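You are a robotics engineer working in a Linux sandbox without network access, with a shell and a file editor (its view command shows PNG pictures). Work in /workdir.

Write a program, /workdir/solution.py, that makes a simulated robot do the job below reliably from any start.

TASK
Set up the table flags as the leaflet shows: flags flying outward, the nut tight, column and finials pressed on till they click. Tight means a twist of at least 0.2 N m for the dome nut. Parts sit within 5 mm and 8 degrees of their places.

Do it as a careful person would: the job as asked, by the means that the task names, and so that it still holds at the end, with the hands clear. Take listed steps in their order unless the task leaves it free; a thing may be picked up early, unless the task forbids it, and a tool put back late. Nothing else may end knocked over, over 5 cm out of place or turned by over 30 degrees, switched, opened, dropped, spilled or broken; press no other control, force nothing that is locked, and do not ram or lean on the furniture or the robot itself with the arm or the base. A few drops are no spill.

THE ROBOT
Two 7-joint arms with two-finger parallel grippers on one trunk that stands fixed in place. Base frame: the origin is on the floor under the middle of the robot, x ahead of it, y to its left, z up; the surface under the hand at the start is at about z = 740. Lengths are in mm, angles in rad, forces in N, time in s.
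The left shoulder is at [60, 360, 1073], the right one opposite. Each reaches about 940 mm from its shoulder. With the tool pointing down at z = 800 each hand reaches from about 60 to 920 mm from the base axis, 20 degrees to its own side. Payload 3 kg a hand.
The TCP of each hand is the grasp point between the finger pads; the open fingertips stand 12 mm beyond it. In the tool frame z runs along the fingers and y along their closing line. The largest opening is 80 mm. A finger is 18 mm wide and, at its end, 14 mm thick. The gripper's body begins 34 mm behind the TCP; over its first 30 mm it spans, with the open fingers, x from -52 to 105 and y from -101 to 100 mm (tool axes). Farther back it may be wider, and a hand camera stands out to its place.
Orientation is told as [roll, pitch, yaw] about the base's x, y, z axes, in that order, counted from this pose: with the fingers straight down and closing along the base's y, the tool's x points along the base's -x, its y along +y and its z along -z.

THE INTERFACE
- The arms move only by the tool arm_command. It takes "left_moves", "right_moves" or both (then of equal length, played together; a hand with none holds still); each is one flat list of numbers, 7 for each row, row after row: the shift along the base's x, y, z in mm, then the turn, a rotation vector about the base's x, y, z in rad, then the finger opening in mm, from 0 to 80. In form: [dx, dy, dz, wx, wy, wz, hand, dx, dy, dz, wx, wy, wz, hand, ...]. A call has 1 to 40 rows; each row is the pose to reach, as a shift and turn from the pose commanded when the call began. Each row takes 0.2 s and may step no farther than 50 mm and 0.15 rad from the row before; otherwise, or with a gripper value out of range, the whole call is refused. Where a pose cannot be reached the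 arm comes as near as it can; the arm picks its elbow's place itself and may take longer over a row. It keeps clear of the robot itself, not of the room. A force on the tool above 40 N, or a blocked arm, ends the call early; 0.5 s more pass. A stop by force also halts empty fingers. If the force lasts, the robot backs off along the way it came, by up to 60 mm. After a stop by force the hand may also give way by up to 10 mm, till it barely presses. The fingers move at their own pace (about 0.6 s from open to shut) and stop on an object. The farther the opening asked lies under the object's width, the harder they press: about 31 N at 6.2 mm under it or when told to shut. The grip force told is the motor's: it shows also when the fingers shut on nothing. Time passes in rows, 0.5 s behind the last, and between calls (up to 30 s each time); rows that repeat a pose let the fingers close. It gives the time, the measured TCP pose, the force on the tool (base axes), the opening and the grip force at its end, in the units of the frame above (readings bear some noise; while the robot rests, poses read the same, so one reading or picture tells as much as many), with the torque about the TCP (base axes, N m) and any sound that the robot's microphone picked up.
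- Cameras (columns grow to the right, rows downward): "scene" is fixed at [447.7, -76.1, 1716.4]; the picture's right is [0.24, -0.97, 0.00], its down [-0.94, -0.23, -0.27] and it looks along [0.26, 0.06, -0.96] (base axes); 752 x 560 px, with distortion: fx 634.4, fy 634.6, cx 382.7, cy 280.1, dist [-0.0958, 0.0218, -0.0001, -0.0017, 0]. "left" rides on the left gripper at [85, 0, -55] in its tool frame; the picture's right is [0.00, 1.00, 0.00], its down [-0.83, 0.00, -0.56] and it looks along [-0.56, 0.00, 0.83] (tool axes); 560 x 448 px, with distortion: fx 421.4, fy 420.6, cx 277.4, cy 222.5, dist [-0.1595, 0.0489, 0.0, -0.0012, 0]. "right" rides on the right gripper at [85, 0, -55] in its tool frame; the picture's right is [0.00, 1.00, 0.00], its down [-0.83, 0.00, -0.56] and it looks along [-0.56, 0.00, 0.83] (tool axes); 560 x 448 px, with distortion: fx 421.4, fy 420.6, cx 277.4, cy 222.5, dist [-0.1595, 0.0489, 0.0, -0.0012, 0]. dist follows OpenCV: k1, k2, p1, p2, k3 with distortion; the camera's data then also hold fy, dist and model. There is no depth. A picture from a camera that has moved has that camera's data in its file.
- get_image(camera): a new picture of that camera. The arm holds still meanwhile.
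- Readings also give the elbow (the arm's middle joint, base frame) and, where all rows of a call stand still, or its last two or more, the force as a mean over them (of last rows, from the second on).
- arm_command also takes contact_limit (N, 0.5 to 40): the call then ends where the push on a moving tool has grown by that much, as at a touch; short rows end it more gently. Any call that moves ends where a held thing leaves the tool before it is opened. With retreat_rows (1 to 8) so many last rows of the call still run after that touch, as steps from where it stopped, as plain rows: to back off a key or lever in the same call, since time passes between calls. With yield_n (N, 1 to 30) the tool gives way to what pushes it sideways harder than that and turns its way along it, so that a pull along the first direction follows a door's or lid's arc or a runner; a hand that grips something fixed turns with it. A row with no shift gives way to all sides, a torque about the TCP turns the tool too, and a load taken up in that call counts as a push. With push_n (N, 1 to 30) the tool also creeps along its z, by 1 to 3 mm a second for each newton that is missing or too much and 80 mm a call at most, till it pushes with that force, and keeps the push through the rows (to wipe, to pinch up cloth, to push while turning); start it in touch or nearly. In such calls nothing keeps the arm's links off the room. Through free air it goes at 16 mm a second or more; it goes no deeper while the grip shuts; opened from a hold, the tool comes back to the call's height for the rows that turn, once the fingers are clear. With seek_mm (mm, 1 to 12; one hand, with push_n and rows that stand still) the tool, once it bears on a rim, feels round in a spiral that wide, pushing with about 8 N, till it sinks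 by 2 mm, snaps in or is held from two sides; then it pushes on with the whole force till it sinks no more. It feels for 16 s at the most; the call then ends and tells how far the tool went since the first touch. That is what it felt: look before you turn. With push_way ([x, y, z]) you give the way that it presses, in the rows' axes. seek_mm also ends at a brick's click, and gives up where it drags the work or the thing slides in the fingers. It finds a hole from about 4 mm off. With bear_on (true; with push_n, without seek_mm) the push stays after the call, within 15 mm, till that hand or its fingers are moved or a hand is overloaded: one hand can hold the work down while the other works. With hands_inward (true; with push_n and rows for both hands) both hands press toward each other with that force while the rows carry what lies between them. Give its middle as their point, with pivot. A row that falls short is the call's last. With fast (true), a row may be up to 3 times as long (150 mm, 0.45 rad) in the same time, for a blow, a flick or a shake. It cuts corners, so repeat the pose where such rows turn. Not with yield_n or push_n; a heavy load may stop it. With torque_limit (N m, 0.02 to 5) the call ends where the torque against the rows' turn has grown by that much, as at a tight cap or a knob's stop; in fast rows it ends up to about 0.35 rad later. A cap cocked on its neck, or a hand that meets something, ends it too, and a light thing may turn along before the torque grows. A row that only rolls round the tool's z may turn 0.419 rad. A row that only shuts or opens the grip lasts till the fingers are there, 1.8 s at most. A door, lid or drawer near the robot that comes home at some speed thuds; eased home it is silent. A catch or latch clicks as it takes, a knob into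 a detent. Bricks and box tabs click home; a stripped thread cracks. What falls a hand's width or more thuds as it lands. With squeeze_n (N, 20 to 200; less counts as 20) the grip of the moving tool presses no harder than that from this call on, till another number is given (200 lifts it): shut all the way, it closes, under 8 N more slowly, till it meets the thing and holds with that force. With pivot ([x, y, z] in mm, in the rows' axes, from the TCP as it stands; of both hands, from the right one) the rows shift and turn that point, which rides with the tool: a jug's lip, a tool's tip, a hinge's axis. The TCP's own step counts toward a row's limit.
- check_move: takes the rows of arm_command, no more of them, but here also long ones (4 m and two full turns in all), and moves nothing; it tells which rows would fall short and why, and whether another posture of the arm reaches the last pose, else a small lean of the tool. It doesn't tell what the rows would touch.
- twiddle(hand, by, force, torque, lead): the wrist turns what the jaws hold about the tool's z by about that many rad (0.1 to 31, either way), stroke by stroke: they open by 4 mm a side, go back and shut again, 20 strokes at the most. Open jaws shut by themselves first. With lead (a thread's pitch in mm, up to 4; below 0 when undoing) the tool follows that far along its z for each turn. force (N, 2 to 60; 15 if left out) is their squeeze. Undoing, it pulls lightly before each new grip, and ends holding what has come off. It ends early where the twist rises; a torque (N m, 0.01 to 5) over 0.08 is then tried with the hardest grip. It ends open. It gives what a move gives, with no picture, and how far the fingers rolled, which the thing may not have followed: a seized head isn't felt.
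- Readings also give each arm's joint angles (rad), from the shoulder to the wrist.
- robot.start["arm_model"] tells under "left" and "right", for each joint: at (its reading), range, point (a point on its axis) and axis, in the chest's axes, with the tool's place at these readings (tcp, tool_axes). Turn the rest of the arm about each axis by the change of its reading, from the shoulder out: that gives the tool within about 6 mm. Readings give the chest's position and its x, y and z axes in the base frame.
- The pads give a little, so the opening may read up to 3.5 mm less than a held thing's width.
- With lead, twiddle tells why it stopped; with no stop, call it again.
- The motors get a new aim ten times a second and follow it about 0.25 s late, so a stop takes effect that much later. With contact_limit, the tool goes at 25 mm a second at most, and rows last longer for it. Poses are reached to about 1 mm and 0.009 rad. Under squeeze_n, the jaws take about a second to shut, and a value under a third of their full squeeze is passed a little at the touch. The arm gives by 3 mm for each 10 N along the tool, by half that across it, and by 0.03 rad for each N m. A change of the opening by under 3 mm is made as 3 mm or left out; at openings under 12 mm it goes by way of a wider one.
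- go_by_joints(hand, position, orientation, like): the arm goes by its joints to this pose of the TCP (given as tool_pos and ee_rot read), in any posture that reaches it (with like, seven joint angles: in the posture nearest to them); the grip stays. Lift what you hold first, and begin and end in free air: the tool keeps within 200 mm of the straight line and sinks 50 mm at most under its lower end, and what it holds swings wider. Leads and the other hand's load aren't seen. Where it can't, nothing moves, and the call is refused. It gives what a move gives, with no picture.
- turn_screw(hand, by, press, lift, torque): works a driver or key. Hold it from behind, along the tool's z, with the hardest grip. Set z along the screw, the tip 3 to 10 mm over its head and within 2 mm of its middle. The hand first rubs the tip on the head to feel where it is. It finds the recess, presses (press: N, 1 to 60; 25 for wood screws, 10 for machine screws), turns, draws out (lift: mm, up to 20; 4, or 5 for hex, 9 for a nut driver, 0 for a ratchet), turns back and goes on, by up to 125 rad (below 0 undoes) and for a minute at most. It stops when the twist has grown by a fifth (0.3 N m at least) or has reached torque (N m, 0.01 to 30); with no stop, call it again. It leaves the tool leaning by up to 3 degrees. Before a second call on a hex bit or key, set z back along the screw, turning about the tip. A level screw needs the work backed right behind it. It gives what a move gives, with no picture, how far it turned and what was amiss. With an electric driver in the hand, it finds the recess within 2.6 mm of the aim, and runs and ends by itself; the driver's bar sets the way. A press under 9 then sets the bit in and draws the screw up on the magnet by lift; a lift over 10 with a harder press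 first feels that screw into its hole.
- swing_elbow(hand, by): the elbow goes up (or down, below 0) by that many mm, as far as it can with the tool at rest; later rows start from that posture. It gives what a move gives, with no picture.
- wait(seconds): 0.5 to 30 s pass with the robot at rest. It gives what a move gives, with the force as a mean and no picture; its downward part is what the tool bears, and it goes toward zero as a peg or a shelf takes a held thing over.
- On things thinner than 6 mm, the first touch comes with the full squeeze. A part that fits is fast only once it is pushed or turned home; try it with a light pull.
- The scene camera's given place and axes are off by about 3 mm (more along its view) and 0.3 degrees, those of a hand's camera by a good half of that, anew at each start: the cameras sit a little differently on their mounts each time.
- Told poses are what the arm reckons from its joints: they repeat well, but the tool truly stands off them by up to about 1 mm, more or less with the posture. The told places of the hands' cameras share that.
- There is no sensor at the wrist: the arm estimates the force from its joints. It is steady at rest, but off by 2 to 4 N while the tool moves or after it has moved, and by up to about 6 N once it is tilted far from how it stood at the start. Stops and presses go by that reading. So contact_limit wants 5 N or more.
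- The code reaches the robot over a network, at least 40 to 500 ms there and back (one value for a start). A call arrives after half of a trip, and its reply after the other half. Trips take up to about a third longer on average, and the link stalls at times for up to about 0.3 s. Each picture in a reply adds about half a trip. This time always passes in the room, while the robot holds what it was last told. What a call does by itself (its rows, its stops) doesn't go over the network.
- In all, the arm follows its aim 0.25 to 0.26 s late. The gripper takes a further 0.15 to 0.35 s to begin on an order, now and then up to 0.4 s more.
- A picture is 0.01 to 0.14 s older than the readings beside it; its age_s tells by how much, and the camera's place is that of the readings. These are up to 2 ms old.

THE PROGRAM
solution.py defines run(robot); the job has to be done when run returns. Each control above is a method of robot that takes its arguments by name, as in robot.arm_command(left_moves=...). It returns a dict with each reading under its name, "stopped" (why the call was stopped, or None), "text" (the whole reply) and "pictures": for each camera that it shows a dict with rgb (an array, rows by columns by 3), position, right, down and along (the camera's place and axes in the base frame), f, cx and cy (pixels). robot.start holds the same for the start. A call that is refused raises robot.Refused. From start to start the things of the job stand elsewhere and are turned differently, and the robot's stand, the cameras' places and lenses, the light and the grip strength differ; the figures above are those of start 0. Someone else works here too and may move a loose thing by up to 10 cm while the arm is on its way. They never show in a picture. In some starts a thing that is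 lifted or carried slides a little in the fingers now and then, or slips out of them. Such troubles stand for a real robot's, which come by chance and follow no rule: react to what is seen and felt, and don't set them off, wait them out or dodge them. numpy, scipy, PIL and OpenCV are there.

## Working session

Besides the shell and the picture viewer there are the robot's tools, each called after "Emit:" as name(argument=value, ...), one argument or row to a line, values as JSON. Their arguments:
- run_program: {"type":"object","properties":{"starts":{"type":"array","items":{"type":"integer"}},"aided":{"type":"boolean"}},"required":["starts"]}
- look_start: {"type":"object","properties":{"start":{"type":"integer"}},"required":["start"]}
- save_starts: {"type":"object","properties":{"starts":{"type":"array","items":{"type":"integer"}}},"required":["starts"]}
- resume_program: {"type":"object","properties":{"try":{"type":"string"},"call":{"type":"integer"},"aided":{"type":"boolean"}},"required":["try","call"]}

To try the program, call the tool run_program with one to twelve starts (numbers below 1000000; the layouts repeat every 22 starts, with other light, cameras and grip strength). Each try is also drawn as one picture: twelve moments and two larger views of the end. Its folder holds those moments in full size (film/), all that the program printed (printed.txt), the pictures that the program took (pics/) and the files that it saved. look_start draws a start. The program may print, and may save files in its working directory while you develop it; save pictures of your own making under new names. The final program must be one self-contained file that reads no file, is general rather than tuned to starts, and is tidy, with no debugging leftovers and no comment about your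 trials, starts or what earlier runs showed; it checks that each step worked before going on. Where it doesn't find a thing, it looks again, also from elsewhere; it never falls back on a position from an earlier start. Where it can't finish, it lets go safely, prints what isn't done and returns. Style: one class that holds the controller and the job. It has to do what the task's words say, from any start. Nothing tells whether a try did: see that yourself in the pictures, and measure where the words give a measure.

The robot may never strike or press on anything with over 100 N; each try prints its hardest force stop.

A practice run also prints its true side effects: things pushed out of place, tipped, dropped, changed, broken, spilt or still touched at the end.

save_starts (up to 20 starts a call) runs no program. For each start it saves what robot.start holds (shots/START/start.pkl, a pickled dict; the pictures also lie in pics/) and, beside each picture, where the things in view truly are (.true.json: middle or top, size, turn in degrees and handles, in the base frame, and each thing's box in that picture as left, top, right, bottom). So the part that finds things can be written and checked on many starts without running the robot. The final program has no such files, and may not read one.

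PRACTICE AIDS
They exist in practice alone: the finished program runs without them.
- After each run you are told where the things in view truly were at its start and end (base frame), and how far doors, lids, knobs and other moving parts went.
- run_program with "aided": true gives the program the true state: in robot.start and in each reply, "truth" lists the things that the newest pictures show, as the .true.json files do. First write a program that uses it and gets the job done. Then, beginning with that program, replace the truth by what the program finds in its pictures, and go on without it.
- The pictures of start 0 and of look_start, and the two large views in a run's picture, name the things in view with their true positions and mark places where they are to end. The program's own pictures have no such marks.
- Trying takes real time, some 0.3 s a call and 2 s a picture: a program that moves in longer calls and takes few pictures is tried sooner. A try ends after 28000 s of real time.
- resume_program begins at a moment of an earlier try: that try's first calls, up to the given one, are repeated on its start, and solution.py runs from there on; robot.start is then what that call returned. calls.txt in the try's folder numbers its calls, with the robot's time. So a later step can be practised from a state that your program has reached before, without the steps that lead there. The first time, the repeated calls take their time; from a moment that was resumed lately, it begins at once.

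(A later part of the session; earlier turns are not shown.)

Emit:
run_program(
  starts=[247,237,241,231,228,229,222,227],
  aided=true,
)

```text
start 247: the program ran to its end; ended at 1364 s after 547 calls; force stops 0; side effects: none; picture: runs/054_start247/film.png
truly, at the start (base frame, mm): flag stand base middle [776.0, -31.0, 756.0], turned -180.0 degrees; two socket yoke middle [590.0, 120.0, 760.0], turned 112.0 degrees; flag pole middle [798.0, 145.0, 847.0], turned -87.0 degrees; blue flag middle [741.0, 194.0, 789.0], turned 93.0 degrees; flag pole middle [797.0, -209.0, 847.0], turned -77.0 degrees; red flag middle [755.0, -267.0, 789.0], turned -77.0 degrees; welcome sign middle [694.0, 187.0, 770.0], turned -87.0 degrees; square column middle [893.0, 91.0, 773.0], turned 139.0 degrees; dome nut middle [603.0, -136.0, 750.0], turned 81.0 degrees; spear finial middle [899.0, 148.0, 755.0], turned 69.0 degrees; spear finial middle [541.0, -109.0, 755.0], turned 7.0 degrees; flag holder middle [746.0, 189.0, 763.0], turned -87.0 degrees; grooved post middle [775.0, 481.0, 834.0], turned -90.0 degrees; thumb nut middle [655.0, 480.0, 748.0], turned 180.0 degrees; flag holder middle [759.0, -261.0, 763.0], turned -77.0 degrees; grooved post middle [775.0, 546.0, 834.0], turned -90.0 degrees
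truly, at the end (base frame, mm): flag stand base middle [692.0, -55.0, 756.0], turned -76.0 degrees; two socket yoke middle [703.0, -52.0, 824.0], turned -76.0 degrees; flag pole middle [687.0, 12.0, 902.0], turned -76.0 degrees; blue flag middle [672.0, 72.0, 930.0], turned 104.0 degrees; flag pole middle [719.0, -115.0, 902.0], turned -76.0 degrees; red flag middle [735.0, -176.0, 930.0], turned -76.0 degrees; welcome sign middle [660.0, -64.0, 776.0], turned -76.0 degrees; square column middle [704.0, -52.0, 791.0], turned -76.0 degrees; dome nut middle [704.0, -52.0, 825.0], turned 141.0 degrees; spear finial middle [682.0, 33.0, 998.0], turned 41.0 degrees; spear finial middle [725.0, -137.0, 998.0], turned 70.0 degrees
the yoke slipped out of the fingers
The table flags are set up.

start 237: the program ran to its end; ended at 1661 s after 632 calls; force stops 0; side effects: none; picture: runs/054_start237/film.png
truly, at the start (base frame, mm): flag stand base middle [735.0, -72.0, 756.0], turned 166.0 degrees; two socket yoke middle [551.0, 94.0, 760.0], turned -65.0 degrees; flag pole middle [814.0, 133.0, 847.0], turned -75.0 degrees; blue flag middle [748.0, 169.0, 789.0], turned 105.0 degrees; flag pole middle [836.0, -276.0, 847.0], turned -108.0 degrees; red flag middle [770.0, -304.0, 789.0], turned -108.0 degrees; welcome sign middle [704.0, 152.0, 770.0], turned -75.0 degrees; square column middle [762.0, 46.0, 773.0], turned -151.0 degrees; dome nut middle [555.0, -272.0, 750.0], turned -9.0 degrees; spear finial middle [841.0, 32.0, 755.0], turned 28.0 degrees; spear finial middle [578.0, -178.0, 755.0], turned 46.0 degrees; flag holder middle [754.0, 166.0, 763.0], turned -75.0 degrees; flag holder middle [776.0, -301.0, 763.0], turned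 -108.0 degrees; grooved post middle [775.0, 481.0, 834.0], turned -90.0 degrees; thumb nut middle [655.0, 480.0, 748.0], turned 180.0 degrees; grooved post middle [775.0, 546.0, 834.0], turned -90.0 degrees
truly, at the end (base frame, mm): flag stand base middle [688.0, -67.0, 756.0], turned -105.0 degrees; two socket yoke middle [699.0, -70.0, 824.0], turned -106.0 degrees; flag pole middle [717.0, -7.0, 902.0], turned -59.0 degrees; blue flag middle [733.0, 53.0, 930.0], turned 76.0 degrees; flag pole middle [682.0, -133.0, 902.0], turned -121.0 degrees; red flag middle [663.0, -193.0, 930.0], turned -107.0 degrees; welcome sign middle [655.0, -58.0, 776.0], turned -105.0 degrees; square column middle [700.0, -70.0, 791.0], turned 165.0 degrees; dome nut middle [700.0, -70.0, 825.0], turned 40.0 degrees; spear finial middle [723.0, 14.0, 998.0], turned 175.0 degrees; spear finial middle [676.0, -154.0, 998.0], turned -146.0 degrees
the left flag slipped out of the fingers
the right finial slipped out of the fingers
the right finial slipped out of the fingers
The table flags are set up.

start 241: the program ran to its end; ended at 1667 s after 619 calls; force stops 0; side effects: flag red on the floor; picture: runs/054_start241/film.png
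truly, at the start (base frame, mm): flag stand base middle [706.0, 55.0, 756.0], turned -91.0 degrees; two socket yoke middle [833.0, 133.0, 760.0], turned -60.0 degrees; flag pole middle [678.0, 209.0, 847.0], turned -117.0 degrees; blue flag middle [653.0, 280.0, 789.0], turned 63.0 degrees; flag pole middle [697.0, -149.0, 847.0], turned -99.0 degrees; red flag middle [636.0, -187.0, 789.0], turned -99.0 degrees; welcome sign middle [609.0, 297.0, 770.0], turned -117.0 degrees; square column middle [544.0, -29.0, 773.0], turned 99.0 degrees; dome nut middle [852.0, 20.0, 750.0], turned 118.0 degrees; spear finial middle [535.0, 98.0, 755.0], turned 161.0 degrees; spear finial middle [530.0, -104.0, 755.0], turned 26.0 degrees; flag holder middle [641.0, -183.0, 763.0], turned -99.0 degrees; flag holder middle [655.0, 273.0, 763.0], turned -117.0 degrees
truly, at the end (base frame, mm): flag stand base middle [691.0, 24.0, 756.0], turned -93.0 degrees; two socket yoke middle [702.0, 23.0, 824.0], turned -94.0 degrees; flag pole middle [707.0, 89.0, 902.0], turned -123.0 degrees; blue flag middle [710.0, 151.0, 930.0], turned 87.0 degrees; flag pole middle [698.0, -42.0, 902.0], turned -94.0 degrees; red flag middle [267.0, -30.0, 32.0], turned 167.0 degrees; welcome sign middle [609.0, 297.0, 770.0], turned -117.0 degrees; square column middle [703.0, 23.0, 791.0], turned 87.0 degrees; dome nut middle [703.0, 23.0, 825.0], turned 87.0 degrees; spear finial middle [535.0, 98.0, 755.0], turned 161.0 degrees; spear finial middle [530.0, -104.0, 755.0], turned 26.0 degrees; flag holder middle [655.0, 273.0, 763.0], turned -117.0 degrees
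the yoke slipped out of the fingers
the base is not where it was
the right flag is not in its place
the right flag is not to be seen
the right flag is not to be seen
the right flag is not to be seen
the right flag is not to be seen
the right flag is not to be seen
Not done: the right flag is not fitted, the left finial is not fitted, the right finial is not fitted, the sign is not fitted

start 231: the program ran to its end; ended at 1268 s after 563 calls; force stops 0; side effects: none; picture: runs/054_start231/film.png
truly, at the start (base frame, mm): flag stand base middle [738.0, 18.0, 756.0], turned -90.0 degrees; two socket yoke middle [575.0, 101.0, 760.0], turned 92.0 degrees; flag pole middle [736.0, 233.0, 847.0], turned -77.0 degrees; blue flag middle [671.0, 272.0, 789.0], turned 103.0 degrees; flag pole middle [814.0, -127.0, 847.0], turned -90.0 degrees; red flag middle [760.0, -174.0, 789.0], turned -90.0 degrees; welcome sign middle [627.0, 257.0, 770.0], turned -77.0 degrees; square column middle [555.0, 199.0, 773.0], turned -69.0 degrees; dome nut middle [646.0, 94.0, 750.0], turned -90.0 degrees; spear finial middle [576.0, -78.0, 755.0], turned 176.0 degrees; spear finial middle [823.0, 86.0, 755.0], turned 102.0 degrees; flag holder middle [677.0, 268.0, 763.0], turned -77.0 degrees; flag holder middle [765.0, -170.0, 763.0], turned -90.0 degrees; grooved post middle [775.0, 581.0, 834.0], turned -90.0 degrees; thumb nut middle [655.0, 580.0, 748.0], turned 180.0 degrees; grooved post middle [775.0, 646.0, 834.0], turned -90.0 degrees
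truly, at the end (base frame, mm): flag stand base middle [730.0, 53.0, 756.0], turned -108.0 degrees; two socket yoke middle [742.0, 49.0, 824.0], turned 71.0 degrees; flag pole middle [763.0, 111.0, 902.0], turned -33.0 degrees; blue flag middle [784.0, 169.0, 930.0], turned 70.0 degrees; flag pole middle [720.0, -13.0, 902.0], turned -108.0 degrees; red flag middle [701.0, -73.0, 930.0], turned -108.0 degrees; welcome sign middle [698.0, 63.0, 776.0], turned -108.0 degrees; square column middle [742.0, 49.0, 791.0], turned -18.0 degrees; dome nut middle [742.0, 49.0, 825.0], turned 152.0 degrees; spear finial middle [713.0, -34.0, 998.0], turned -146.0 degrees; spear finial middle [770.0, 131.0, 998.0], turned -153.0 degrees
the left pole slipped out of the fingers
the left arm fell short
The table flags are set up.

start 228: the program ran to its end; ended at 2772 s after 1010 calls; force stops 0; side effects: flag sign on the floor; picture: runs/054_start228/film.png
truly, at the start (base frame, mm): flag stand base middle [739.0, -9.0, 756.0], turned 163.0 degrees; two socket yoke middle [599.0, 182.0, 760.0], turned -13.0 degrees; flag pole middle [801.0, 168.0, 847.0], turned -102.0 degrees; blue flag middle [758.0, 230.0, 789.0], turned 78.0 degrees; flag pole middle [706.0, -183.0, 847.0], turned -52.0 degrees; red flag middle [692.0, -254.0, 789.0], turned -52.0 degrees; welcome sign middle [711.0, 235.0, 770.0], turned -102.0 degrees; square column middle [826.0, 105.0, 773.0], turned 125.0 degrees; dome nut middle [540.0, 7.0, 750.0], turned 148.0 degrees; spear finial middle [570.0, 121.0, 755.0], turned 75.0 degrees; spear finial middle [644.0, -118.0, 755.0], turned 49.0 degrees; flag holder middle [762.0, 224.0, 763.0], turned -102.0 degrees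; flag holder middle [693.0, -247.0, 763.0], turned -52.0 degrees; grooved post middle [775.0, 531.0, 834.0], turned -90.0 degrees; thumb nut middle [655.0, 530.0, 748.0], turned 180.0 degrees; grooved post middle [775.0, 596.0, 834.0], turned -90.0 degrees
truly, at the end (base frame, mm): flag stand base middle [690.0, -12.0, 756.0], turned -105.0 degrees; two socket yoke middle [702.0, -15.0, 824.0], turned -105.0 degrees; flag pole middle [719.0, 48.0, 902.0], turned -168.0 degrees; blue flag middle [734.0, 109.0, 930.0], turned 75.0 degrees; flag pole middle [685.0, -78.0, 902.0], turned -30.0 degrees; red flag middle [668.0, -139.0, 930.0], turned -105.0 degrees; welcome sign middle [513.0, 3.0, 3.0], turned -76.0 degrees; square column middle [701.0, -15.0, 791.0], turned -15.0 degrees; dome nut middle [701.0, -15.0, 825.0], turned 172.0 degrees; spear finial middle [724.0, 69.0, 998.0], turned 29.0 degrees; spear finial middle [679.0, -99.0, 998.0], turned 151.0 degrees
the column slipped out of the fingers
the fingers missed the column
the left pole slipped out of the fingers
the left pole slipped out of the fingers
the left arm was stopped on its way
the left pole slipped out of the fingers
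the sign slipped out of the fingers
the fingers missed the sign
the fingers missed the sign
the fingers missed the sign
the fingers missed the sign
the fingers missed the sign
Not done: the sign is not fitted

start 229: the program ran to its end; ended at 1345 s after 412 calls; force stops 0; side effects: flag column on the floor; picture: runs/054_start229/film.png
truly, at the start (base frame, mm): flag stand base middle [815.0, -4.0, 756.0], turned -172.0 degrees; two socket yoke middle [676.0, -46.0, 760.0], turned 96.0 degrees; flag pole middle [806.0, 156.0, 847.0], turned -84.0 degrees; blue flag middle [747.0, 202.0, 789.0], turned 96.0 degrees; flag pole middle [796.0, -177.0, 847.0], turned -65.0 degrees; red flag middle [767.0, -243.0, 789.0], turned -65.0 degrees; welcome sign middle [701.0, 193.0, 770.0], turned -84.0 degrees; square column middle [614.0, -119.0, 773.0], turned -94.0 degrees; dome nut middle [599.0, -59.0, 750.0], turned 8.0 degrees; spear finial middle [639.0, 51.0, 755.0], turned 141.0 degrees; spear finial middle [646.0, -234.0, 755.0], turned -101.0 degrees; flag holder middle [753.0, 198.0, 763.0], turned -84.0 degrees; flag holder middle [770.0, -237.0, 763.0], turned -65.0 degrees; grooved post middle [825.0, 531.0, 834.0], turned -90.0 degrees
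truly, at the end (base frame, mm): flag stand base middle [709.0, -59.0, 756.0], turned -75.0 degrees; two socket yoke middle [659.0, -312.0, 760.0], turned -45.0 degrees; flag pole middle [806.0, 156.0, 847.0], turned -84.0 degrees; blue flag middle [747.0, 202.0, 789.0], turned 96.0 degrees; flag pole middle [796.0, -177.0, 847.0], turned -65.0 degrees; red flag middle [767.0, -243.0, 789.0], turned -65.0 degrees; welcome sign middle [701.0, 193.0, 770.0], turned -84.0 degrees; dome nut middle [599.0, -59.0, 750.0], turned 8.0 degrees; spear finial middle [639.0, 51.0, 755.0], turned 141.0 degrees; spear finial middle [646.0, -234.0, 755.0], turned -101.0 degrees
the column slipped out of the fingers
the base is not where it was
the column has slid in the fingers
the column slipped out of the fingers
the column slipped out of the fingers
no hand can move the column
no hand can move the column
no hand can move the column
no hand can move the column
no hand can move the column
Not done: the column is not fitted, the yoke is not fitted, the nut is not fitted, the left pole is not fitted, the right pole is not fitted, the left flag is not fitted, the right flag is not fitted, the left finial is not fitted, the right finial is not fitted, the sign is not fitted, the nut is not tight

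start 222: the program ran to its end; ended at 2744 s after 888 calls; force stops 0; side effects: none; picture: runs/054_start222/film.png
truly, at the start (base frame, mm): flag stand base middle [774.0, -83.0, 756.0], turned 19.0 degrees; two socket yoke middle [622.0, -8.0, 760.0], turned -95.0 degrees; flag pole middle [836.0, 132.0, 847.0], turned -51.0 degrees; blue flag middle [761.0, 138.0, 789.0], turned 129.0 degrees; flag pole middle [826.0, -284.0, 847.0], turned -110.0 degrees; red flag middle [759.0, -310.0, 789.0], turned -110.0 degrees; welcome sign middle [727.0, 105.0, 770.0], turned -51.0 degrees; square column middle [606.0, 107.0, 773.0], turned 114.0 degrees; dome nut middle [635.0, -332.0, 750.0], turned -26.0 degrees; spear finial middle [581.0, -41.0, 755.0], turned -129.0 degrees; spear finial middle [585.0, -172.0, 755.0], turned -164.0 degrees; flag holder middle [765.0, -307.0, 763.0], turned -110.0 degrees; flag holder middle [767.0, 138.0, 763.0], turned -51.0 degrees; thumb nut middle [705.0, 480.0, 748.0], turned -180.0 degrees
truly, at the end (base frame, mm): flag stand base middle [677.0, -69.0, 756.0], turned -134.0 degrees; two socket yoke middle [686.0, -77.0, 824.0], turned -135.0 degrees; flag pole middle [732.0, -30.0, 902.0], turned -45.0 degrees; blue flag middle [751.0, 330.0, 744.0], turned 179.0 degrees; flag pole middle [640.0, -123.0, 902.0], turned -135.0 degrees; red flag middle [759.0, -310.0, 789.0], turned -110.0 degrees; welcome sign middle [727.0, 105.0, 770.0], turned -51.0 degrees; square column middle [686.0, -77.0, 791.0], turned 46.0 degrees; dome nut middle [686.0, -77.0, 825.0], turned 41.0 degrees; spear finial middle [581.0, -41.0, 755.0], turned -129.0 degrees; spear finial middle [585.0, -172.0,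 755.0], turned -164.0 degrees
the base is not where it was
the yoke slipped out of the fingers
the nut slipped out of the fingers
the nut has slid in the fingers
the nut slipped out of the fingers
the left flag slipped out of the fingers
no hand can move the left flag
no hand can move the left flag
no hand can move the left flag
no hand can move the left flag
no hand can move the left flag
Not done: the left flag is not fitted, the right flag is not fitted, the left finial is not fitted, the right finial is not fitted, the sign is not fitted

start 227: the program ran to its end; ended at 1079 s after 481 calls; force stops 0; side effects: none; picture: runs/054_start227/film.png
truly, at the start (base frame, mm): flag stand base middle [727.0, 16.0, 756.0], turned -90.0 degrees; two socket yoke middle [587.0, 58.0, 760.0], turned -30.0 degrees; flag pole middle [769.0, 209.0, 847.0], turned -97.0 degrees; blue flag middle [721.0, 267.0, 789.0], turned 83.0 degrees; flag pole middle [823.0, -144.0, 847.0], turned -73.0 degrees; red flag middle [785.0, -205.0, 789.0], turned -73.0 degrees; welcome sign middle [674.0, 268.0, 770.0], turned -97.0 degrees; square column middle [669.0, 379.0, 773.0], turned 56.0 degrees; dome nut middle [825.0, 45.0, 750.0], turned 99.0 degrees; spear finial middle [584.0, 151.0, 755.0], turned 6.0 degrees; spear finial middle [634.0, -254.0, 755.0], turned -140.0 degrees; flag holder middle [788.0, -199.0, 763.0], turned -73.0 degrees; flag holder middle [725.0, 262.0, 763.0], turned -97.0 degrees
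truly, at the end (base frame, mm): flag stand base middle [712.0, 13.0, 756.0], turned -92.0 degrees; two socket yoke middle [724.0, 13.0, 824.0], turned -92.0 degrees; flag pole middle [726.0, 78.0, 902.0], turned -106.0 degrees; blue flag middle [727.0, 141.0, 930.0], turned 88.0 degrees; flag pole middle [722.0, -53.0, 902.0], turned -91.0 degrees; red flag middle [720.0, -115.0, 930.0], turned -92.0 degrees; welcome sign middle [677.0, 14.0, 776.0], turned -92.0 degrees; square column middle [724.0, 12.0, 791.0], turned -1.0 degrees; dome nut middle [724.0, 12.0, 825.0], turned -179.0 degrees; spear finial middle [726.0, 100.0, 998.0], turned -38.0 degrees; spear finial middle [722.0, -75.0, 998.0], turned -73.0 degrees
the sign slipped out of the fingers
The table flags are set up.
```

```bash
cd /workdir && cp final_v3.py solution.py
```

```text
(no output)
```

```bash
cd /workdir && cmp solution.py final_v3.py && echo same; wc -l solution.py; ls runs | tail -30
```

```text
same
2157 solution.py
051_start13
051_start19
051_start6
051_start7
052_start1
052_start10
052_start11
052_start19
052_start4
052_start6
053_start231
053_start232
053_start233
053_start234
053_start235
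053_start236
053_start237
053_start238
053_start239
053_start240
053_start241
053_start247
054_start222
054_start227
054_start228
054_start229
054_start231
054_start237
054_start241
054_start247
```

```bash
cd /workdir && ls runs/054_start241; wc -l runs/054_start*/log.txt; grep -n -i -E "slip|drop|not in|missed|stopped|fail|no hand" runs/054_start241/log.txt | head -40; cat runs/054_start241/printed.txt | tail -20
```

```text
calls.txt
film
film.png
log.txt
pics
pics.pkl
printed.txt
solution.py
   823 runs/054_start222/log.txt
   472 runs/054_start227/log.txt
   901 runs/054_start228/log.txt
   394 runs/054_start229/log.txt
   538 runs/054_start231/log.txt
   589 runs/054_start237/log.txt
   530 runs/054_start241/log.txt
   527 runs/054_start247/log.txt
  4774 total
3:DROPS {np.str_('yoke'): 117.21781992917012}
44:DROP yoke [832.8 132.9 897.5]
46:PRINT the yoke slipped out of the fingers
87:   ! 94 ["stopped in row 12 (left hand): the force on the tool changed by as much as was asked; the commanded pose now lies on the row's line, as far along as the tool got"]
103:   ! 128 ["stopped in row 10 (left hand): the force on the tool changed by as much as was asked; the commanded pose now lies on the row's line, as far along as the tool got"]
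149:   ! 178 ["stopped in row 9 (left hand): the force on the tool changed by as much as was asked; the commanded pose now lies on the row's line, as far along as the tool got"]
227:   ! 263 ["stopped in row 7 (left hand): the force on the tool changed by as much as was asked; the commanded pose now lies on the row's line, as far along as the tool got"]
266:   ! 306 ['stopped in row 16 (left hand): the torque grew by the amount asked; the commanded pose is now the measured one']
271:   ! 311 ['stopped in row 12 (left hand): the torque grew by the amount asked; the commanded pose is now the measured one']
276:   ! 316 ['stopped in row 8 (left hand): the torque grew by the amount asked; the commanded pose is now the measured one']
281:   ! 321 ['stopped in row 3 (left hand): the torque grew by the amount asked; the commanded pose is now the measured one']
286:   ! 326 ['stopped in row 3 (left hand): the torque grew by the amount asked; the commanded pose is now the measured one']
413:PRINT the right flag is not in its place
the yoke slipped out of the fingers
the base is not where it was
the right flag is not in its place
the right flag is not to be seen
the right flag is not to be seen
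the right flag is not to be seen
the right flag is not to be seen
the right flag is not to be seen
Not done: the right flag is not fitted, the left finial is not fitted, the right finial is not fitted, the sign is not fitted
```

```bash
cd /workdir && cat src/g_job.py
```

```text
    # ------------------------------------------------------------- taking and putting

    def grip(self, thing, plan):
        """Shuts the fingers on a thing as planned, after close looks at it."""
        hand, opening = plan.hand, self.opening_for(thing, plan.grasp)
        if abs(self.joints(hand)[2]) > 1.4:
            self.park(hand)
        self.accept(thing, 1, plan.source)
        self.balked.append(thing.pose @ plan.grasp)  # till the grip has worked
        above = self.drawn_back(hand, thing.pose @ plan.grasp, thing, opening)
        self.travel(hand, above, opening=opening)
        self.mind_forearm(hand, thing.pose @ plan.grasp)
        views = []
        for back in (20, 0):
            views.append(self.photograph(hand))
            if not self.refresh(thing, views) and not self.giver and not thing.fitted:
                self.glide(hand, above)
                raise self.lose(thing, "is not where it was")
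            goal = thing.pose @ plan.grasp @ shift(z=-back)
            if self.feel(hand, goal, 10, 4) and norm((self.tool[hand] - goal)[:3, 3]) > 2.5:
                self.glide(hand, above)
                raise Mishap(f"the hand touched something on its way to the {thing.name}")
        if self.push(hand, UP) > 5 and not self.giver:
            self.ease_off(hand, UP, -2)
        self.set_fingers(hand, 0)
        if not 3.5 < self.reading[hand + "_width"] < opening - 3:
            self.let_go(hand, opening, above)
            raise Mishap(f"the fingers missed the {thing.name}")
        self.balked.pop()

    def take_hold(self, thing, plan):
        """Grips a thing and notes how it sits in the fingers, which centre it between them."""
        self.grip(thing, plan)
        miss = inv(self.tool[plan.hand]) @ thing.pose @ plan.grasp
        thing.grip = thing.taken = motion([miss[0, 3], 0, miss[2, 3], 0, rotation_vector(miss)[1], 0]) @ inv(plan.grasp)
        self.held[plan.hand], thing.on, thing.tries = thing, None, 0

    def pick(self, thing, plan):
        """Takes a thing as planned, from where it rests or from the other hand."""
        hand, giver = plan.hand, self.giver
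        if self.held[hand] is thing:
            return
        self.take_hold(thing, plan)
        if giver:
            self.held[giver.hand] = self.giver = None
            try:
                self.set_fingers(giver.hand, min(self.reading[giver.hand + "_width"] + 15, 80))
            finally:
                self.withdraw(giver.hand)
            return
        start = self.tool[hand]
        if self.feel(hand, shift(*self.lift_out(thing) * self.way_up(thing.pose)) @ start, 20, 3):
            self.feel(hand, start, 20, 3)
            self.leave(hand, thing)
            raise Mishap(f"the {thing.name} sticks")

    def let_go(self, hand, opening, away):
        """Opens the fingers and draws the hand away."""
        if self.held[hand]:
            self.held[hand].grip = self.held[hand] = None
        self.set_fingers(hand, opening)
        self.glide(hand, away, 0.6)

    def leave(self, hand, thing):
        """Lets go of a thing that rests, and draws the hand straight back."""
        opening = self.opening_for(thing, inv(thing.grip))
        self.let_go(hand, opening, self.drawn_back(hand, self.tool[hand], thing, opening))

    def ease_off(self, hand, axis, idle):
        """Backs off along the axis till the tool barely presses."""
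        excess = self.push(hand, axis) - idle - 2
        if excess > 2:
            self.send(hand, [shift(*0.3 * excess * axis) @ self.tool[hand]])

    def put_down(self, hand, thing, pose, ceiling=HIGH):
        """Sets the held thing down on the table."""
        self.travel(hand, shift(z=self.lift_out(thing)) @ pose @ inv(thing.grip), ceiling)
        self.mind_forearm(hand, pose @ inv(thing.grip))
        self.feel(hand, shift(z=-25) @ pose @ inv(thing.grip), 10 if thing.kind == "base" else 7, 1.5)
        self.ease_off(hand, UP, 0)
        self.leave(hand, thing)
        thing.pose = pose
        if self.is_propped(thing) or not self.refresh(thing, [self.photograph(hand)]):
            raise self.lose(thing, "does not rest as it was put")

    def lay_down(self, hand):
        """Lowers the held thing over the table till it touches something, and lets go of it."""
        thing = self.held[hand]
        inward = np.maximum(self.corner + 50 - carry(thing.pose, thing.points)[:, :2].min(0), 0)
        if inward.any() and thing.kind != "base":
            self.travel(hand, shift(*inward) @ self.tool[hand])
        while self.tool[hand][2, 3] > TABLE and not self.feel(hand, shift(z=-120) @ self.tool[hand], 8, 4):
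            continue
        self.ease_off(hand, UP, 0)
        self.let_go(hand, min(self.reading[hand + "_width"] + 16, 80), shift(z=50) @ self.tool[hand])
        raise self.lose(thing, "had to be laid down")

    def plan_aside(self, thing, keep_off=()):
        """A plan to move a part to a free place, or None.

        One that lies upside down is righted in stages, and one that lies propped up may be left to tip over.
        """
        if not self.lies(thing):
            return self.plan_resting(thing, SAME, keep_off)
        flat, *others = RESTS[thing.kind]
        tipped, side = heading([thing.pose[2, 2], norm(thing.pose[2, :2])]), 1 if thing.pose[2, 1] > 0 else -1
        rests = [turn(x=side * roll) @ turn(z=side * pitch)
                 for roll, pitch in [flat] + [rest for rest in others if 120 < rest[0] < tipped + 25]]
        for rest in rests + [thing.pose] * self.is_propped(thing):
            rest = shift(*-carry(rest, thing.middle)[:2], -carry(rest, thing.points)[:, 2].min()) @ rest
            if plan := self.plan_resting(thing, rest, keep_off):
                return plan
        return None

    def plan_resting(self, thing, rest, keep_off):
        """A plan to make a part rest so on a free place near the robot, away from the given points too, or None."""
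        lies = self.lies(thing)
        with self.imagining(None if lies else len(STEPS)):
            stand = self.obstacles([thing] * lies)
        spots = grid(x=(105, 15), y=(375, 15), rz=(180 if lies else thing.period // 2, 45)) + [645, 0, TABLE, 0, 0, 0]
        spots = spots[norm(spots[:, :3] - thing.pose[:3, 3], axis=1).argsort()]
        feet = carry(motion(spots), spread(carry(rest, thing.points) * [1, 1, 0], 8))[..., :2]
        points = np.concatenate([carry(t.pose, t.points) for t in self.known([thing])] + [stand, *keep_off])
        room = np.min([KDTree(points[:, :2]).query(feet)[0], self.inland(feet) - 10,
                       KDTree(points[points[:, 2] > TABLE + 70, :2]).query(feet)[0] - 30], (0, 2))
        makeshift, grasps = None, self.rough_grasps(thing)
        for wanted, nearest in product((45, 30, 15), (30, None)):
            free = spots[room > wanted][:nearest]
            poses = motion(spread(free, 30 if lies else 10 + thing.period // 9)) @ rest if len(free) else []
            while len(poses) and (plan := self.plan(thing, poses, grasps=grasps)):
                with self.imagining(None if lies else STEPS.index(thing.name)):
                    thing.pose = plan.target
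                    if self.is_propped(thing) or (self.plan_offer if lies else self.plan_fitting)(thing):
                        return plan
                makeshift = makeshift or plan
                poses = poses[norm((poses - plan.target)[:, :2, 3], axis=1) > (20 if lies else 120)]
        return makeshift if thing.moves < 2 else None

    def set_aside(self, thing, keep_off=()):
        """Moves a part to a free place, or first moves the stand if that is in the way."""
        plan = self.plan_aside(thing, keep_off)
        if (plan is None or plan.cost > 40) and not self.holding(thing):
            bound = min(plan.cost - 20, self.fetching_cost(thing) - 3) if plan else np.inf
            if clearing := self.plan_room(thing, bound):
                self.move_stand(clearing)
                return
        if plan is None:
            raise Mishap(f"no hand can move the {thing.name}")
        self.pick(thing, plan)
        self.put_down(plan.hand, thing, plan.target)
        thing.moves += 1

    # ------------------------------------------------------------------ fallen parts

    def offer_pose(self, hand, thing, grasp):
        """Where the tool holds a thing upright for the other hand, if it has this grip on it from the side."""
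        points, x = self.obstacles([thing]), self.corner[0] + 55
        below = (np.abs(points[:, 0] - x) < 150) & (np.abs(points[:, 1] - 110 * SIDE[hand]) < 260)
        tool = turn(z=-90 * SIDE[hand] - heading(grasp[:, 2])) @ grasp
        tool[:3, 3] = x, 0, points[below, 2].max(initial=TABLE + 30) + 140
        return tool

    def as_giver(self, hand, tool, width):
        """The hand with points all through it and its wrist, as the other hand has to mind them."""
        boxes = np.r_[self.hand_boxes(hand), self.finger_boxes(width), [[[-90, -90, -280], [90, 90, -150]]]]
        shares = grid(x=(6, 1), y=(6, 1), z=(6, 2))[:, None, :3] / 12 + 0.5
        return Record(hand=hand, points=carry(tool, (boxes[:, 0] + shares * np.ptp(boxes, axis=1)).reshape(-1, 3)))

    def plan_offer(self, thing):
        """The best plan to take up a thing that lies so that the other hand can take it over, or None."""
        points, plans, best = self.obstacles([thing]), [], (np.inf, None)
        flips = [END_FOR_END["flag"]] if thing.kind == "flag" else []
        sources = [thing.pose @ spin for spin in self.spins(thing) + flips]
        for hand, (cost, grasp) in product(HANDS, self.side_grasps(thing)):
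            taking, source = self.easiest(hand, thing, sources, grasp, points, self.lift_out(thing), np.inf)
            offer = self.offer_pose(hand, thing, grasp)
            if source is not None and offer[0, 0] < 0.5:
                plans.append(Record(cost=cost + taking, hand=hand, grasp=grasp, source=source, offer=offer))
        for plan in sorted(plans, key=lambda plan: plan.cost):
            if plan.cost < best[0] - 15:
                with self.imagining():
                    self.giver = self.as_giver(plan.hand, plan.offer, self.opening_for(thing, plan.grasp) - 4)
                    thing.pose = plan.offer @ inv(plan.grasp)
                    passing = self.plan_fitting(thing) if thing.kind not in TIP_SPOTS else \
                        self.plan(thing, [thing.pose], grasps=self.rough_grasps(thing))
                if passing:
                    best = min(best, (plan.cost + passing.cost, plan), key=first)
        return best[1]

    def hold_out(self, thing):
        """Holds a fallen thing upright for the other hand, or first lays it where it can be taken up for that."""
        if thing.kind == "pole":
            self.tell_ends(thing)
        plan = self.plan_offer(thing)
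        if plan is None or (plan.cost > 12 and not thing.moves and self.plan_aside(thing)):
            self.set_aside(thing)
            return
        self.pick(thing, plan)
        self.travel(plan.hand, self.upright(plan.hand, plan.offer))
        try:
            self.glide(plan.hand, plan.offer, 0.7)
        except Mishap:
            self.glide(plan.hand, self.upright(plan.hand, plan.offer))
            raise
        self.giver = self.as_giver(plan.hand, self.tool[plan.hand], self.reading[plan.hand + "_width"])

    # ------------------------------------------------------------------- the base

    @contextmanager
    def imagining(self, steps=None):
        """Lets poses be changed for a thought, first as if so many steps were done, and then puts them back."""
        poses, held, giver = [(thing, thing.pose) for thing in self.things.values()], self.held, self.giver
        try:
            if steps is not None:
                self.held, self.giver = dict.fromkeys(HANDS), None
                self.move_to(self.things["base"], self.site)
                for thing in (self.things[name] for name in STEPS[:steps]):
                    thing.pose = self.seat(thing)[1]
            yield
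        finally:
            self.held, self.giver = held, giver
            for thing, pose in poses:
                thing.pose = pose

    def small_parts(self):
        return [t for t in self.known() if t.kind in TIP_SPOTS and not t.fitted]

    def plan_fitting(self, thing):
        """The best hand and grip to take a thing to its seat, or None."""
        seat = self.seat(thing)[1]
        ignore = [self.things[name] for name in ("nut", "yoke", "column")] if thing.kind == "sign" else []
        grasps = self.grasps(thing)[:1] if thing.kind == "nut" else None
        if grasps and self.holding(thing):
            off_axis = (thing.grip @ grasps[0][1] - SAME)[:3, 2:] * [25, 1]
            if np.abs(off_axis).max() > 1.5:
                return None
        return self.plan(thing, [seat], lift=HANDLING[thing.kind].mouth + 15, grasps=grasps, ignore=ignore)

    def rehearse(self, site):
        """What it would cost to put up poles, flags and sign with the base at this site."""
        cost = 0
        with self.imagining():
            for thing in self.small_parts():
                thing.pose = None
            self.move_to(self.things["base"], site)
            for thing in (self.things[name] for name in STEPS):
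                if thing.pose is not None and not thing.fitted:
                    if self.lies(thing):
                        thing.pose = self.seat(thing)[1]
                    plan = self.plan_fitting(thing)
                    if plan is None:
                        return np.inf
                    cost += plan.cost
                thing.pose = self.seat(thing)[1]
        return cost

    def choose_site(self):
        """A pose for the base, facing the robot, at which both arms can do all the steps."""
        base, small = self.things["base"], self.small_parts()
        fixed = self.obstacles([base, *small])
        middle = np.mean([self.things[hand + " holder"].pose[1, 3] for hand in HANDS])
        sites = []
        for x, y, *_, yaw in grid(x=(60, 20), y=(80, 20), rz=(30, 15)):
            site = shift(670 + x, middle + y, TABLE) @ turn(z=yaw - 90)
            nut = carry(site @ BASE_SEATS["nut"], [0, 0, 13.5])
            reach = min(self.strain(hand, shift(*nut) @ DOWN) for hand in HANDS)
            if self.least_gap(base.boxes, site, fixed) > 10 and reach < np.inf \
                    and norm(fixed[fixed[:, 2] > nut[2] + 25, :2] - nut[:2], axis=1).min() > 122:
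                in_way = sum(self.least_gap(base.boxes, site, carry(t.pose, t.points)) < 14 for t in small)
                sites.append((reach + 6 * in_way + abs(x - 20) / 20 + abs(y) / 20 + abs(yaw) / 10, site))
        sites.sort(key=first)
        awkward = [thing for thing in small if self.fetching_cost(thing) > 28]
        best = np.inf, None
        for tried, (cost, site) in enumerate(sites):
            if tried >= (30 if awkward else 10) and best[1] is not None:
                break
            self.site = site
< truncated lines 279-407 >
        for thing in sorted(self.small_parts(), key=lambda t: STEPS.index(t.name)):
            with self.imagining(STEPS.index(thing.name)):
                plan = self.plan_fitting(thing)
            if plan and (plan.cost < 14 or thing.taken is not None):
                continue
            if self.fetching_cost(thing) < min(self.fetching_costs_later(thing)) + 2 and self.plan_aside(thing):
                return thing
        return None

    # ------------------------------------------------------------------ fitting parts

    def line_up(self, hand, thing, spin):
        """Looks at the held thing and its seat from two sides, and returns the seat."""
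        height = shift(z=HANDLING[thing.kind].mouth + 14)
        views = []
        for aside in (-34, 34):
            tool = self.seat(thing)[1] @ spin @ height @ inv(thing.grip)
            points, load = self.obstacles([thing]), (thing.boxes, thing.grip)
            free = [pose for pose in (tool @ shift(y=aside), tool @ shift(y=aside / 2))
                    if self.clearance(hand, pose, self.reading[hand + "_width"], points, load) > 5
                    and self.strain(hand, pose, slack=5) < np.inf]
            self.travel(hand, (free + [tool])[0])
            views.append(self.photograph(hand))
            slid = self.refit_grip(hand, thing, views[-1:])
        self.refit_grip(hand, thing, views[-1:] if slid else views)
        if thing.kind == "nut" and not self.plan_fitting(thing):
            raise Mishap("the nut has slid in the fingers")
        support = self.seat(thing)[0]
        if self.facing(support, support.pose, views, 0.15) and not self.refresh(support, views):
            raise Mishap(f"the {support.name} is not where it was")
        return self.seat(thing)[1] @ spin

    def lower(self, hand, thing, seat):
        """Feels the held thing down onto its seat, and returns how far above it the thing stopped."""
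        mouth = HANDLING[thing.kind].mouth
        for height in (mouth + 8, mouth + 5, mouth + 3):
            self.idle = self.push(hand, seat[:3, 2])
            if self.feel(hand, seat @ shift(z=height) @ inv(thing.grip), 9):
                return (inv(seat) @ thing.pose)[2, 3]
        self.idle = self.push(hand, seat[:3, 2])
        end = 3 if thing.kind == "sign" else -1.5
        for height, step in ((mouth - 5, 1), (5, 4 if mouth > 30 else 1), (end, 1)):
            goal = seat @ shift(z=height) @ inv(thing.grip)
            if height < (inv(seat) @ thing.pose)[2, 3] and self.feel(hand, goal, 7, step):
                break
        return (inv(seat) @ thing.pose)[2, 3]

    def press(self, hand, thing, seat, most):
        """Presses the held thing along its seat's axis with growing force, and tells whether it clicked."""
        axis = seat[:3, 2]
        for _ in range(30):
            force = self.push(hand, axis) - self.idle
            if "snap" in self.heard or force > most or (inv(seat) @ thing.pose)[2, 3] < -4:
                break
            self.send(hand, [shift(*-(1.5 if force < most - 6 else 0.7) * axis) @ self.tool[hand]])
        return "snap" in self.heard

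    def insert(self, hand, thing, spin):
        """Puts the held thing into its seat, feeling round where it lands on the rim, and returns the seat."""
        handling = HANDLING[thing.kind]
        for attempt, (along, across) in enumerate(TRIALS):
            if attempt % 5 == 0:
                seat = self.line_up(hand, thing, spin)
            closing = self.tool[hand][:3, 1]
            aim = shift(*along * np.cross(closing, seat[:3, 2]) + across * closing) @ seat
            self.heard = ""
            self.mind_forearm(hand, aim @ inv(thing.grip))
            height = self.lower(hand, thing, aim)
            above = aim @ shift(z=max(height, handling.mouth) + 12) @ inv(thing.grip)
            if height > handling.home:
                self.press(hand, thing, aim, 8)
                height = (inv(aim) @ thing.pose)[2, 3]
            is_in = height <= handling.home
            if not is_in:
                self.glide(hand, above)
            elif thing.kind in TIP_SPOTS:
                return aim
            if self.refit_grip(hand, thing, [self.photograph(hand)]) \
                    and (not is_in or norm((inv(aim) @ thing.pose)[:2, 3]) > 8):
                self.feel(hand, above, 15, 4)
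                raise Mishap(f"the {thing.name} has slid in the fingers")
            if is_in:
                return aim
            if height > handling.mouth + 6:
                break
        raise Mishap(f"the {thing.name} does not go in")

    def roll(self, hand, angle, step=22, sink=0, **options):
        """Turns the upright tool clockwise as it sinks, and returns how far it came and whether it was stopped."""
        start, rows = self.tool[hand], int(abs(angle) / step) + 1
        stopped = self.send(hand, [shift(z=-share * sink) @ start @ turn(z=share * angle)
                                   for share in np.arange(1, rows + 1) / rows], **options)
        return self.attitude(hand, start)[1] - self.attitude(hand, self.tool[hand])[1], stopped

    def screw_on(self, hand):
        """Runs the nut in the fingers down its thread, stroke by stroke, till it has borne the twist five times."""
        top = self.tool[hand][:3, 3] + (min(self.turned, THREAD) / 360 + 2) * UP
        middle = self.attitude(hand, self.tool[hand])[2] - 45 * SIDE[hand]
        most, stops = max(self.turned, THREAD) + 500, 0
        while stops < 5:
            if self.reading[hand + "_width"] < 15:
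                self.turned = 0
                raise self.lose(self.things["nut"], "has come off its thread")
            if self.turned > most:
                raise Mishap("the nut does not get tight")
            room = self.attitude(hand, self.tool[hand])[1] - (middle - 138)
            if stops or room < 30:
                self.set_fingers(hand, NUT_OPENING)
                back = 20 if stops and room < 240 else 276 - room
                self.roll(hand, -back)
                room += back
                self.glide(hand, shift(*top - min(self.turned, THREAD) / 360 * UP) @ turn(z=middle - 138 + room) @ DOWN)
                self.set_fingers(hand, 0)
            slack = THREAD - 100 - self.turned
            angle, step = (min(room, slack), 22) if slack > 20 and not stops else (min(room, 60), 3)
            twist = TWIST if self.turned < THREAD + 100 else LEAST_TWIST
            angle, stopped = self.roll(hand, angle, step, angle / 360, torque_limit=twist)
            self.turned += angle
            stops = stops + stopped if stopped or self.turned > THREAD else 0
        if self.turned < THREAD - 500:
            raise Mishap("the nut jams on its thread")
        self.tight = True

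    def tighten(self, hand=None):
        """Screws the nut tight, with the hand that is on it or else with a new grip."""
        if hand is None:
            nut = self.things["nut"]
            nut.pose = self.seat(nut)[1] @ shift(z=max(THREAD - self.turned, 0) / 360 + 0.5)
            plan = self.plan_fitting(nut)
            if plan is None:
                raise Mishap("no hand can get at the nut")
            self.grip(nut, plan)
            hand = plan.hand
        try:
            self.screw_on(hand)
        finally:
            self.let_go(hand, HANDLING["nut"].opening, shift(z=42) @ self.tool[hand])
        self.look_at_stand()

    def install(self, thing):
        """Fits a part to the stand, or moves it to where that can be done."""
        plan = self.plan_fitting(thing)
        if plan is None or (self.giver and thing.kind in TIP_SPOTS and plan.cost > 22):
            self.set_aside(thing)
            return
        hand, seat = plan.hand, self.seat(thing)[1]
        if thing.on:
            self.take_hold(thing, plan)
            self.idle, self.heard = self.push(hand, seat[:3, 2]), ""
        else:
            self.pick(thing, plan)
            seat = self.insert(hand, thing, inv(seat) @ plan.target)
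        clicked = thing.kind not in CLICKING or self.press(hand, thing, seat, 32)
        axis = seat[:3, 2]
        self.ease_off(hand, axis, self.idle)
        if not clicked and not self.feel(hand, shift(*25 * axis) @ self.tool[hand], 5, 1):
            raise Mishap(f"the {thing.name} does not click")
        self.held[hand] = thing.grip = None
        thing.on, thing.pose = self.seat(thing)
        thing.fitted = True
        if thing.kind == "nut":
            self.tighten(hand)
            return
        opening = 13 if thing.kind == "sign" else HANDLING[thing.kind].opening
        self.let_go(hand, opening, shift(*42 * axis) @ self.tool[hand])
        if not self.refresh(thing, [self.photograph(hand)]):
            raise self.lose(thing, "is not in its place")

    def is_askew(self, thing):
        """Whether a fitted part that has play to turn is turned out of line."""
        return thing.fitted and abs(heading((inv(self.seat(thing)[1]) @ thing.pose)[:, 0])) > PLAY[thing.kind].angle

    def straighten(self, thing):
        """Turns such a part into line by shutting the fingers on it where it should be."""
        play, seat, points, options = PLAY[thing.kind], self.seat(thing)[1], self.obstacles([thing]), []
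        for hand, yaw, tilt in product(HANDS, (0, 180), (-24, -12, 0, 12, 24)):
            tool = seat @ shift(*play.spot) @ turn(y=tilt) @ turn(z=yaw) @ DOWN
            gap = self.clearance(hand, tool, play.opening, points)
            options.append((self.strain(hand, tool) + abs(tilt) / 6 - min(gap, 15) if gap > 2 else np.inf, hand, tool))
        cost, hand, tool = min(options, key=first)
        thing.nudges += 1
        if cost == np.inf:
            raise Mishap(f"no hand can turn the {thing.name}")
        above = tool @ shift(z=-45)
        self.travel(hand, above, opening=play.opening)
        self.mind_forearm(hand, tool)
        grasp = inv(thing.pose) @ tool
        if not self.refresh(thing, [self.photograph(hand)]):
            raise Mishap(f"the {thing.name} is not where it was")
        if not self.feel(hand, thing.pose @ grasp, 6, 4):
            self.set_fingers(hand, play.shut)
        self.let_go(hand, play.opening, above)

    # ---------------------------------------------------------------------- the job

    def give_up_hold(self, thing):
        """Gets a thing out of the hand: onto a free place if that can be done, else right where it is."""
        hand = self.holding(thing)
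        if self.giver:
            self.giver = None
            self.glide(hand, self.upright(hand, self.tool[hand]))
        elif thing.kind != "base" and thing.tries < 5 and self.plan_aside(thing):
            self.set_aside(thing)
            return
        self.lay_down(hand)

    def advance(self):
        """Does the next thing that there is to do, and tells whether the job is done."""
        base, yoke = self.things["base"], self.things["yoke"]
        due, held = self.due(), self.held["left"] or self.held["right"]
        for thing in self.things.values():
            if thing.pose is None and (thing is due or self.site is None):
                raise Mishap(f"the {thing.name} is not to be seen")
        if self.site is None:
            left, right = (self.things[hand + " finial"] for hand in HANDS)
            left.pose, right.pose = sorted((left.pose, right.pose), key=lambda pose: -pose[1, 3])
            self.site = self.choose_site()
        if self.things["column"].fitted:
            self.site = base.pose
        placed = norm((base.pose - self.site)[:2, 3]) < 6 and norm(rotation_vector(inv(self.site) @ base.pose)) < 5
        if held and (held.tries > 2 or held is base):
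            self.give_up_hold(held)
        elif held:
            (self.install if placed and held is due else self.set_aside)(held)
        elif fallen := [t for t in filter(self.lies, self.known())
                        if (placed and t is due) or self.fetching_cost(t) < np.inf]:
            self.hold_out(fallen[0])
        elif self.things["nut"].fitted and not self.tight:
            self.tighten()
        elif due is self.things["left pole"] and self.is_askew(yoke) and yoke.nudges < 2:
            self.straighten(yoke)
            self.tight = False
        elif awkward := self.awkward_part():
            self.set_aside(awkward)
        elif not placed:
            self.place_base()
        elif due:
            self.install(due)
        else:
            self.look_at_stand()
            stray = [t for t in self.known() if t.kind == "flag" and self.is_askew(t) and t.nudges < 3]
            for flag in stray:
                self.straighten(flag)
            return not stray
        return False

    def look_again(self):
        """Finds out how things stand, at the start or after a mishap."""
        held = self.held["left"] or self.held["right"]
        if not held:
            if self.giver:
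                giver, self.giver = self.giver, None
                self.withdraw(giver.hand)
            for hand in HANDS:
                if self.opening[hand] == 0:
                    self.set_fingers(hand, 16)
                    self.feel(hand, self.tool[hand] @ shift(z=-45), 10, 5)
            self.survey()
        elif self.giver:
            self.park(OTHER[self.giver.hand])
        elif held is self.due() and held.tries < 3:
            self.look_at_stand()

    def clear_hands(self):
        """Lets go of what is held and parks both hands."""
        for hand in sorted(HANDS, key=lambda hand: self.held[hand] is not None):
            for _ in range(4):
                try:
                    if self.held[hand]:
                        self.held[hand].tries += 2
                        self.give_up_hold(self.held[hand])
                    self.park(hand)
                    break
                except self.setbacks as mishap:
                    print(mishap)

    def run(self):
        unsure, mishaps = True, Counter()
        try:
            for _ in range(70):
                try:
                    if unsure:
                        self.look_again()
                    unsure = False
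                    if self.advance():
                        break
                except self.setbacks as mishap:
                    print(mishap)
                    unsure = True
                    mishaps[str(mishap)] += 1
                    for thing in filter(None, self.held.values()):
                        thing.tries += 1
                    if mishaps[str(mishap)] > 4:
                        break
        finally:
            self.clear_hands()
        undone = [f"the {name} is not fitted" for name in STEPS if not self.things[name].fitted]
        undone += ["the nut is not tight"] * (not self.tight)
        undone += [f"the {flag.name} does not fly outward" for flag in self.known()
                   if flag.kind == "flag" and self.is_askew(flag)]
        print("Not done: " + ", ".join(undone) if undone else "The table flags are set up.")
```

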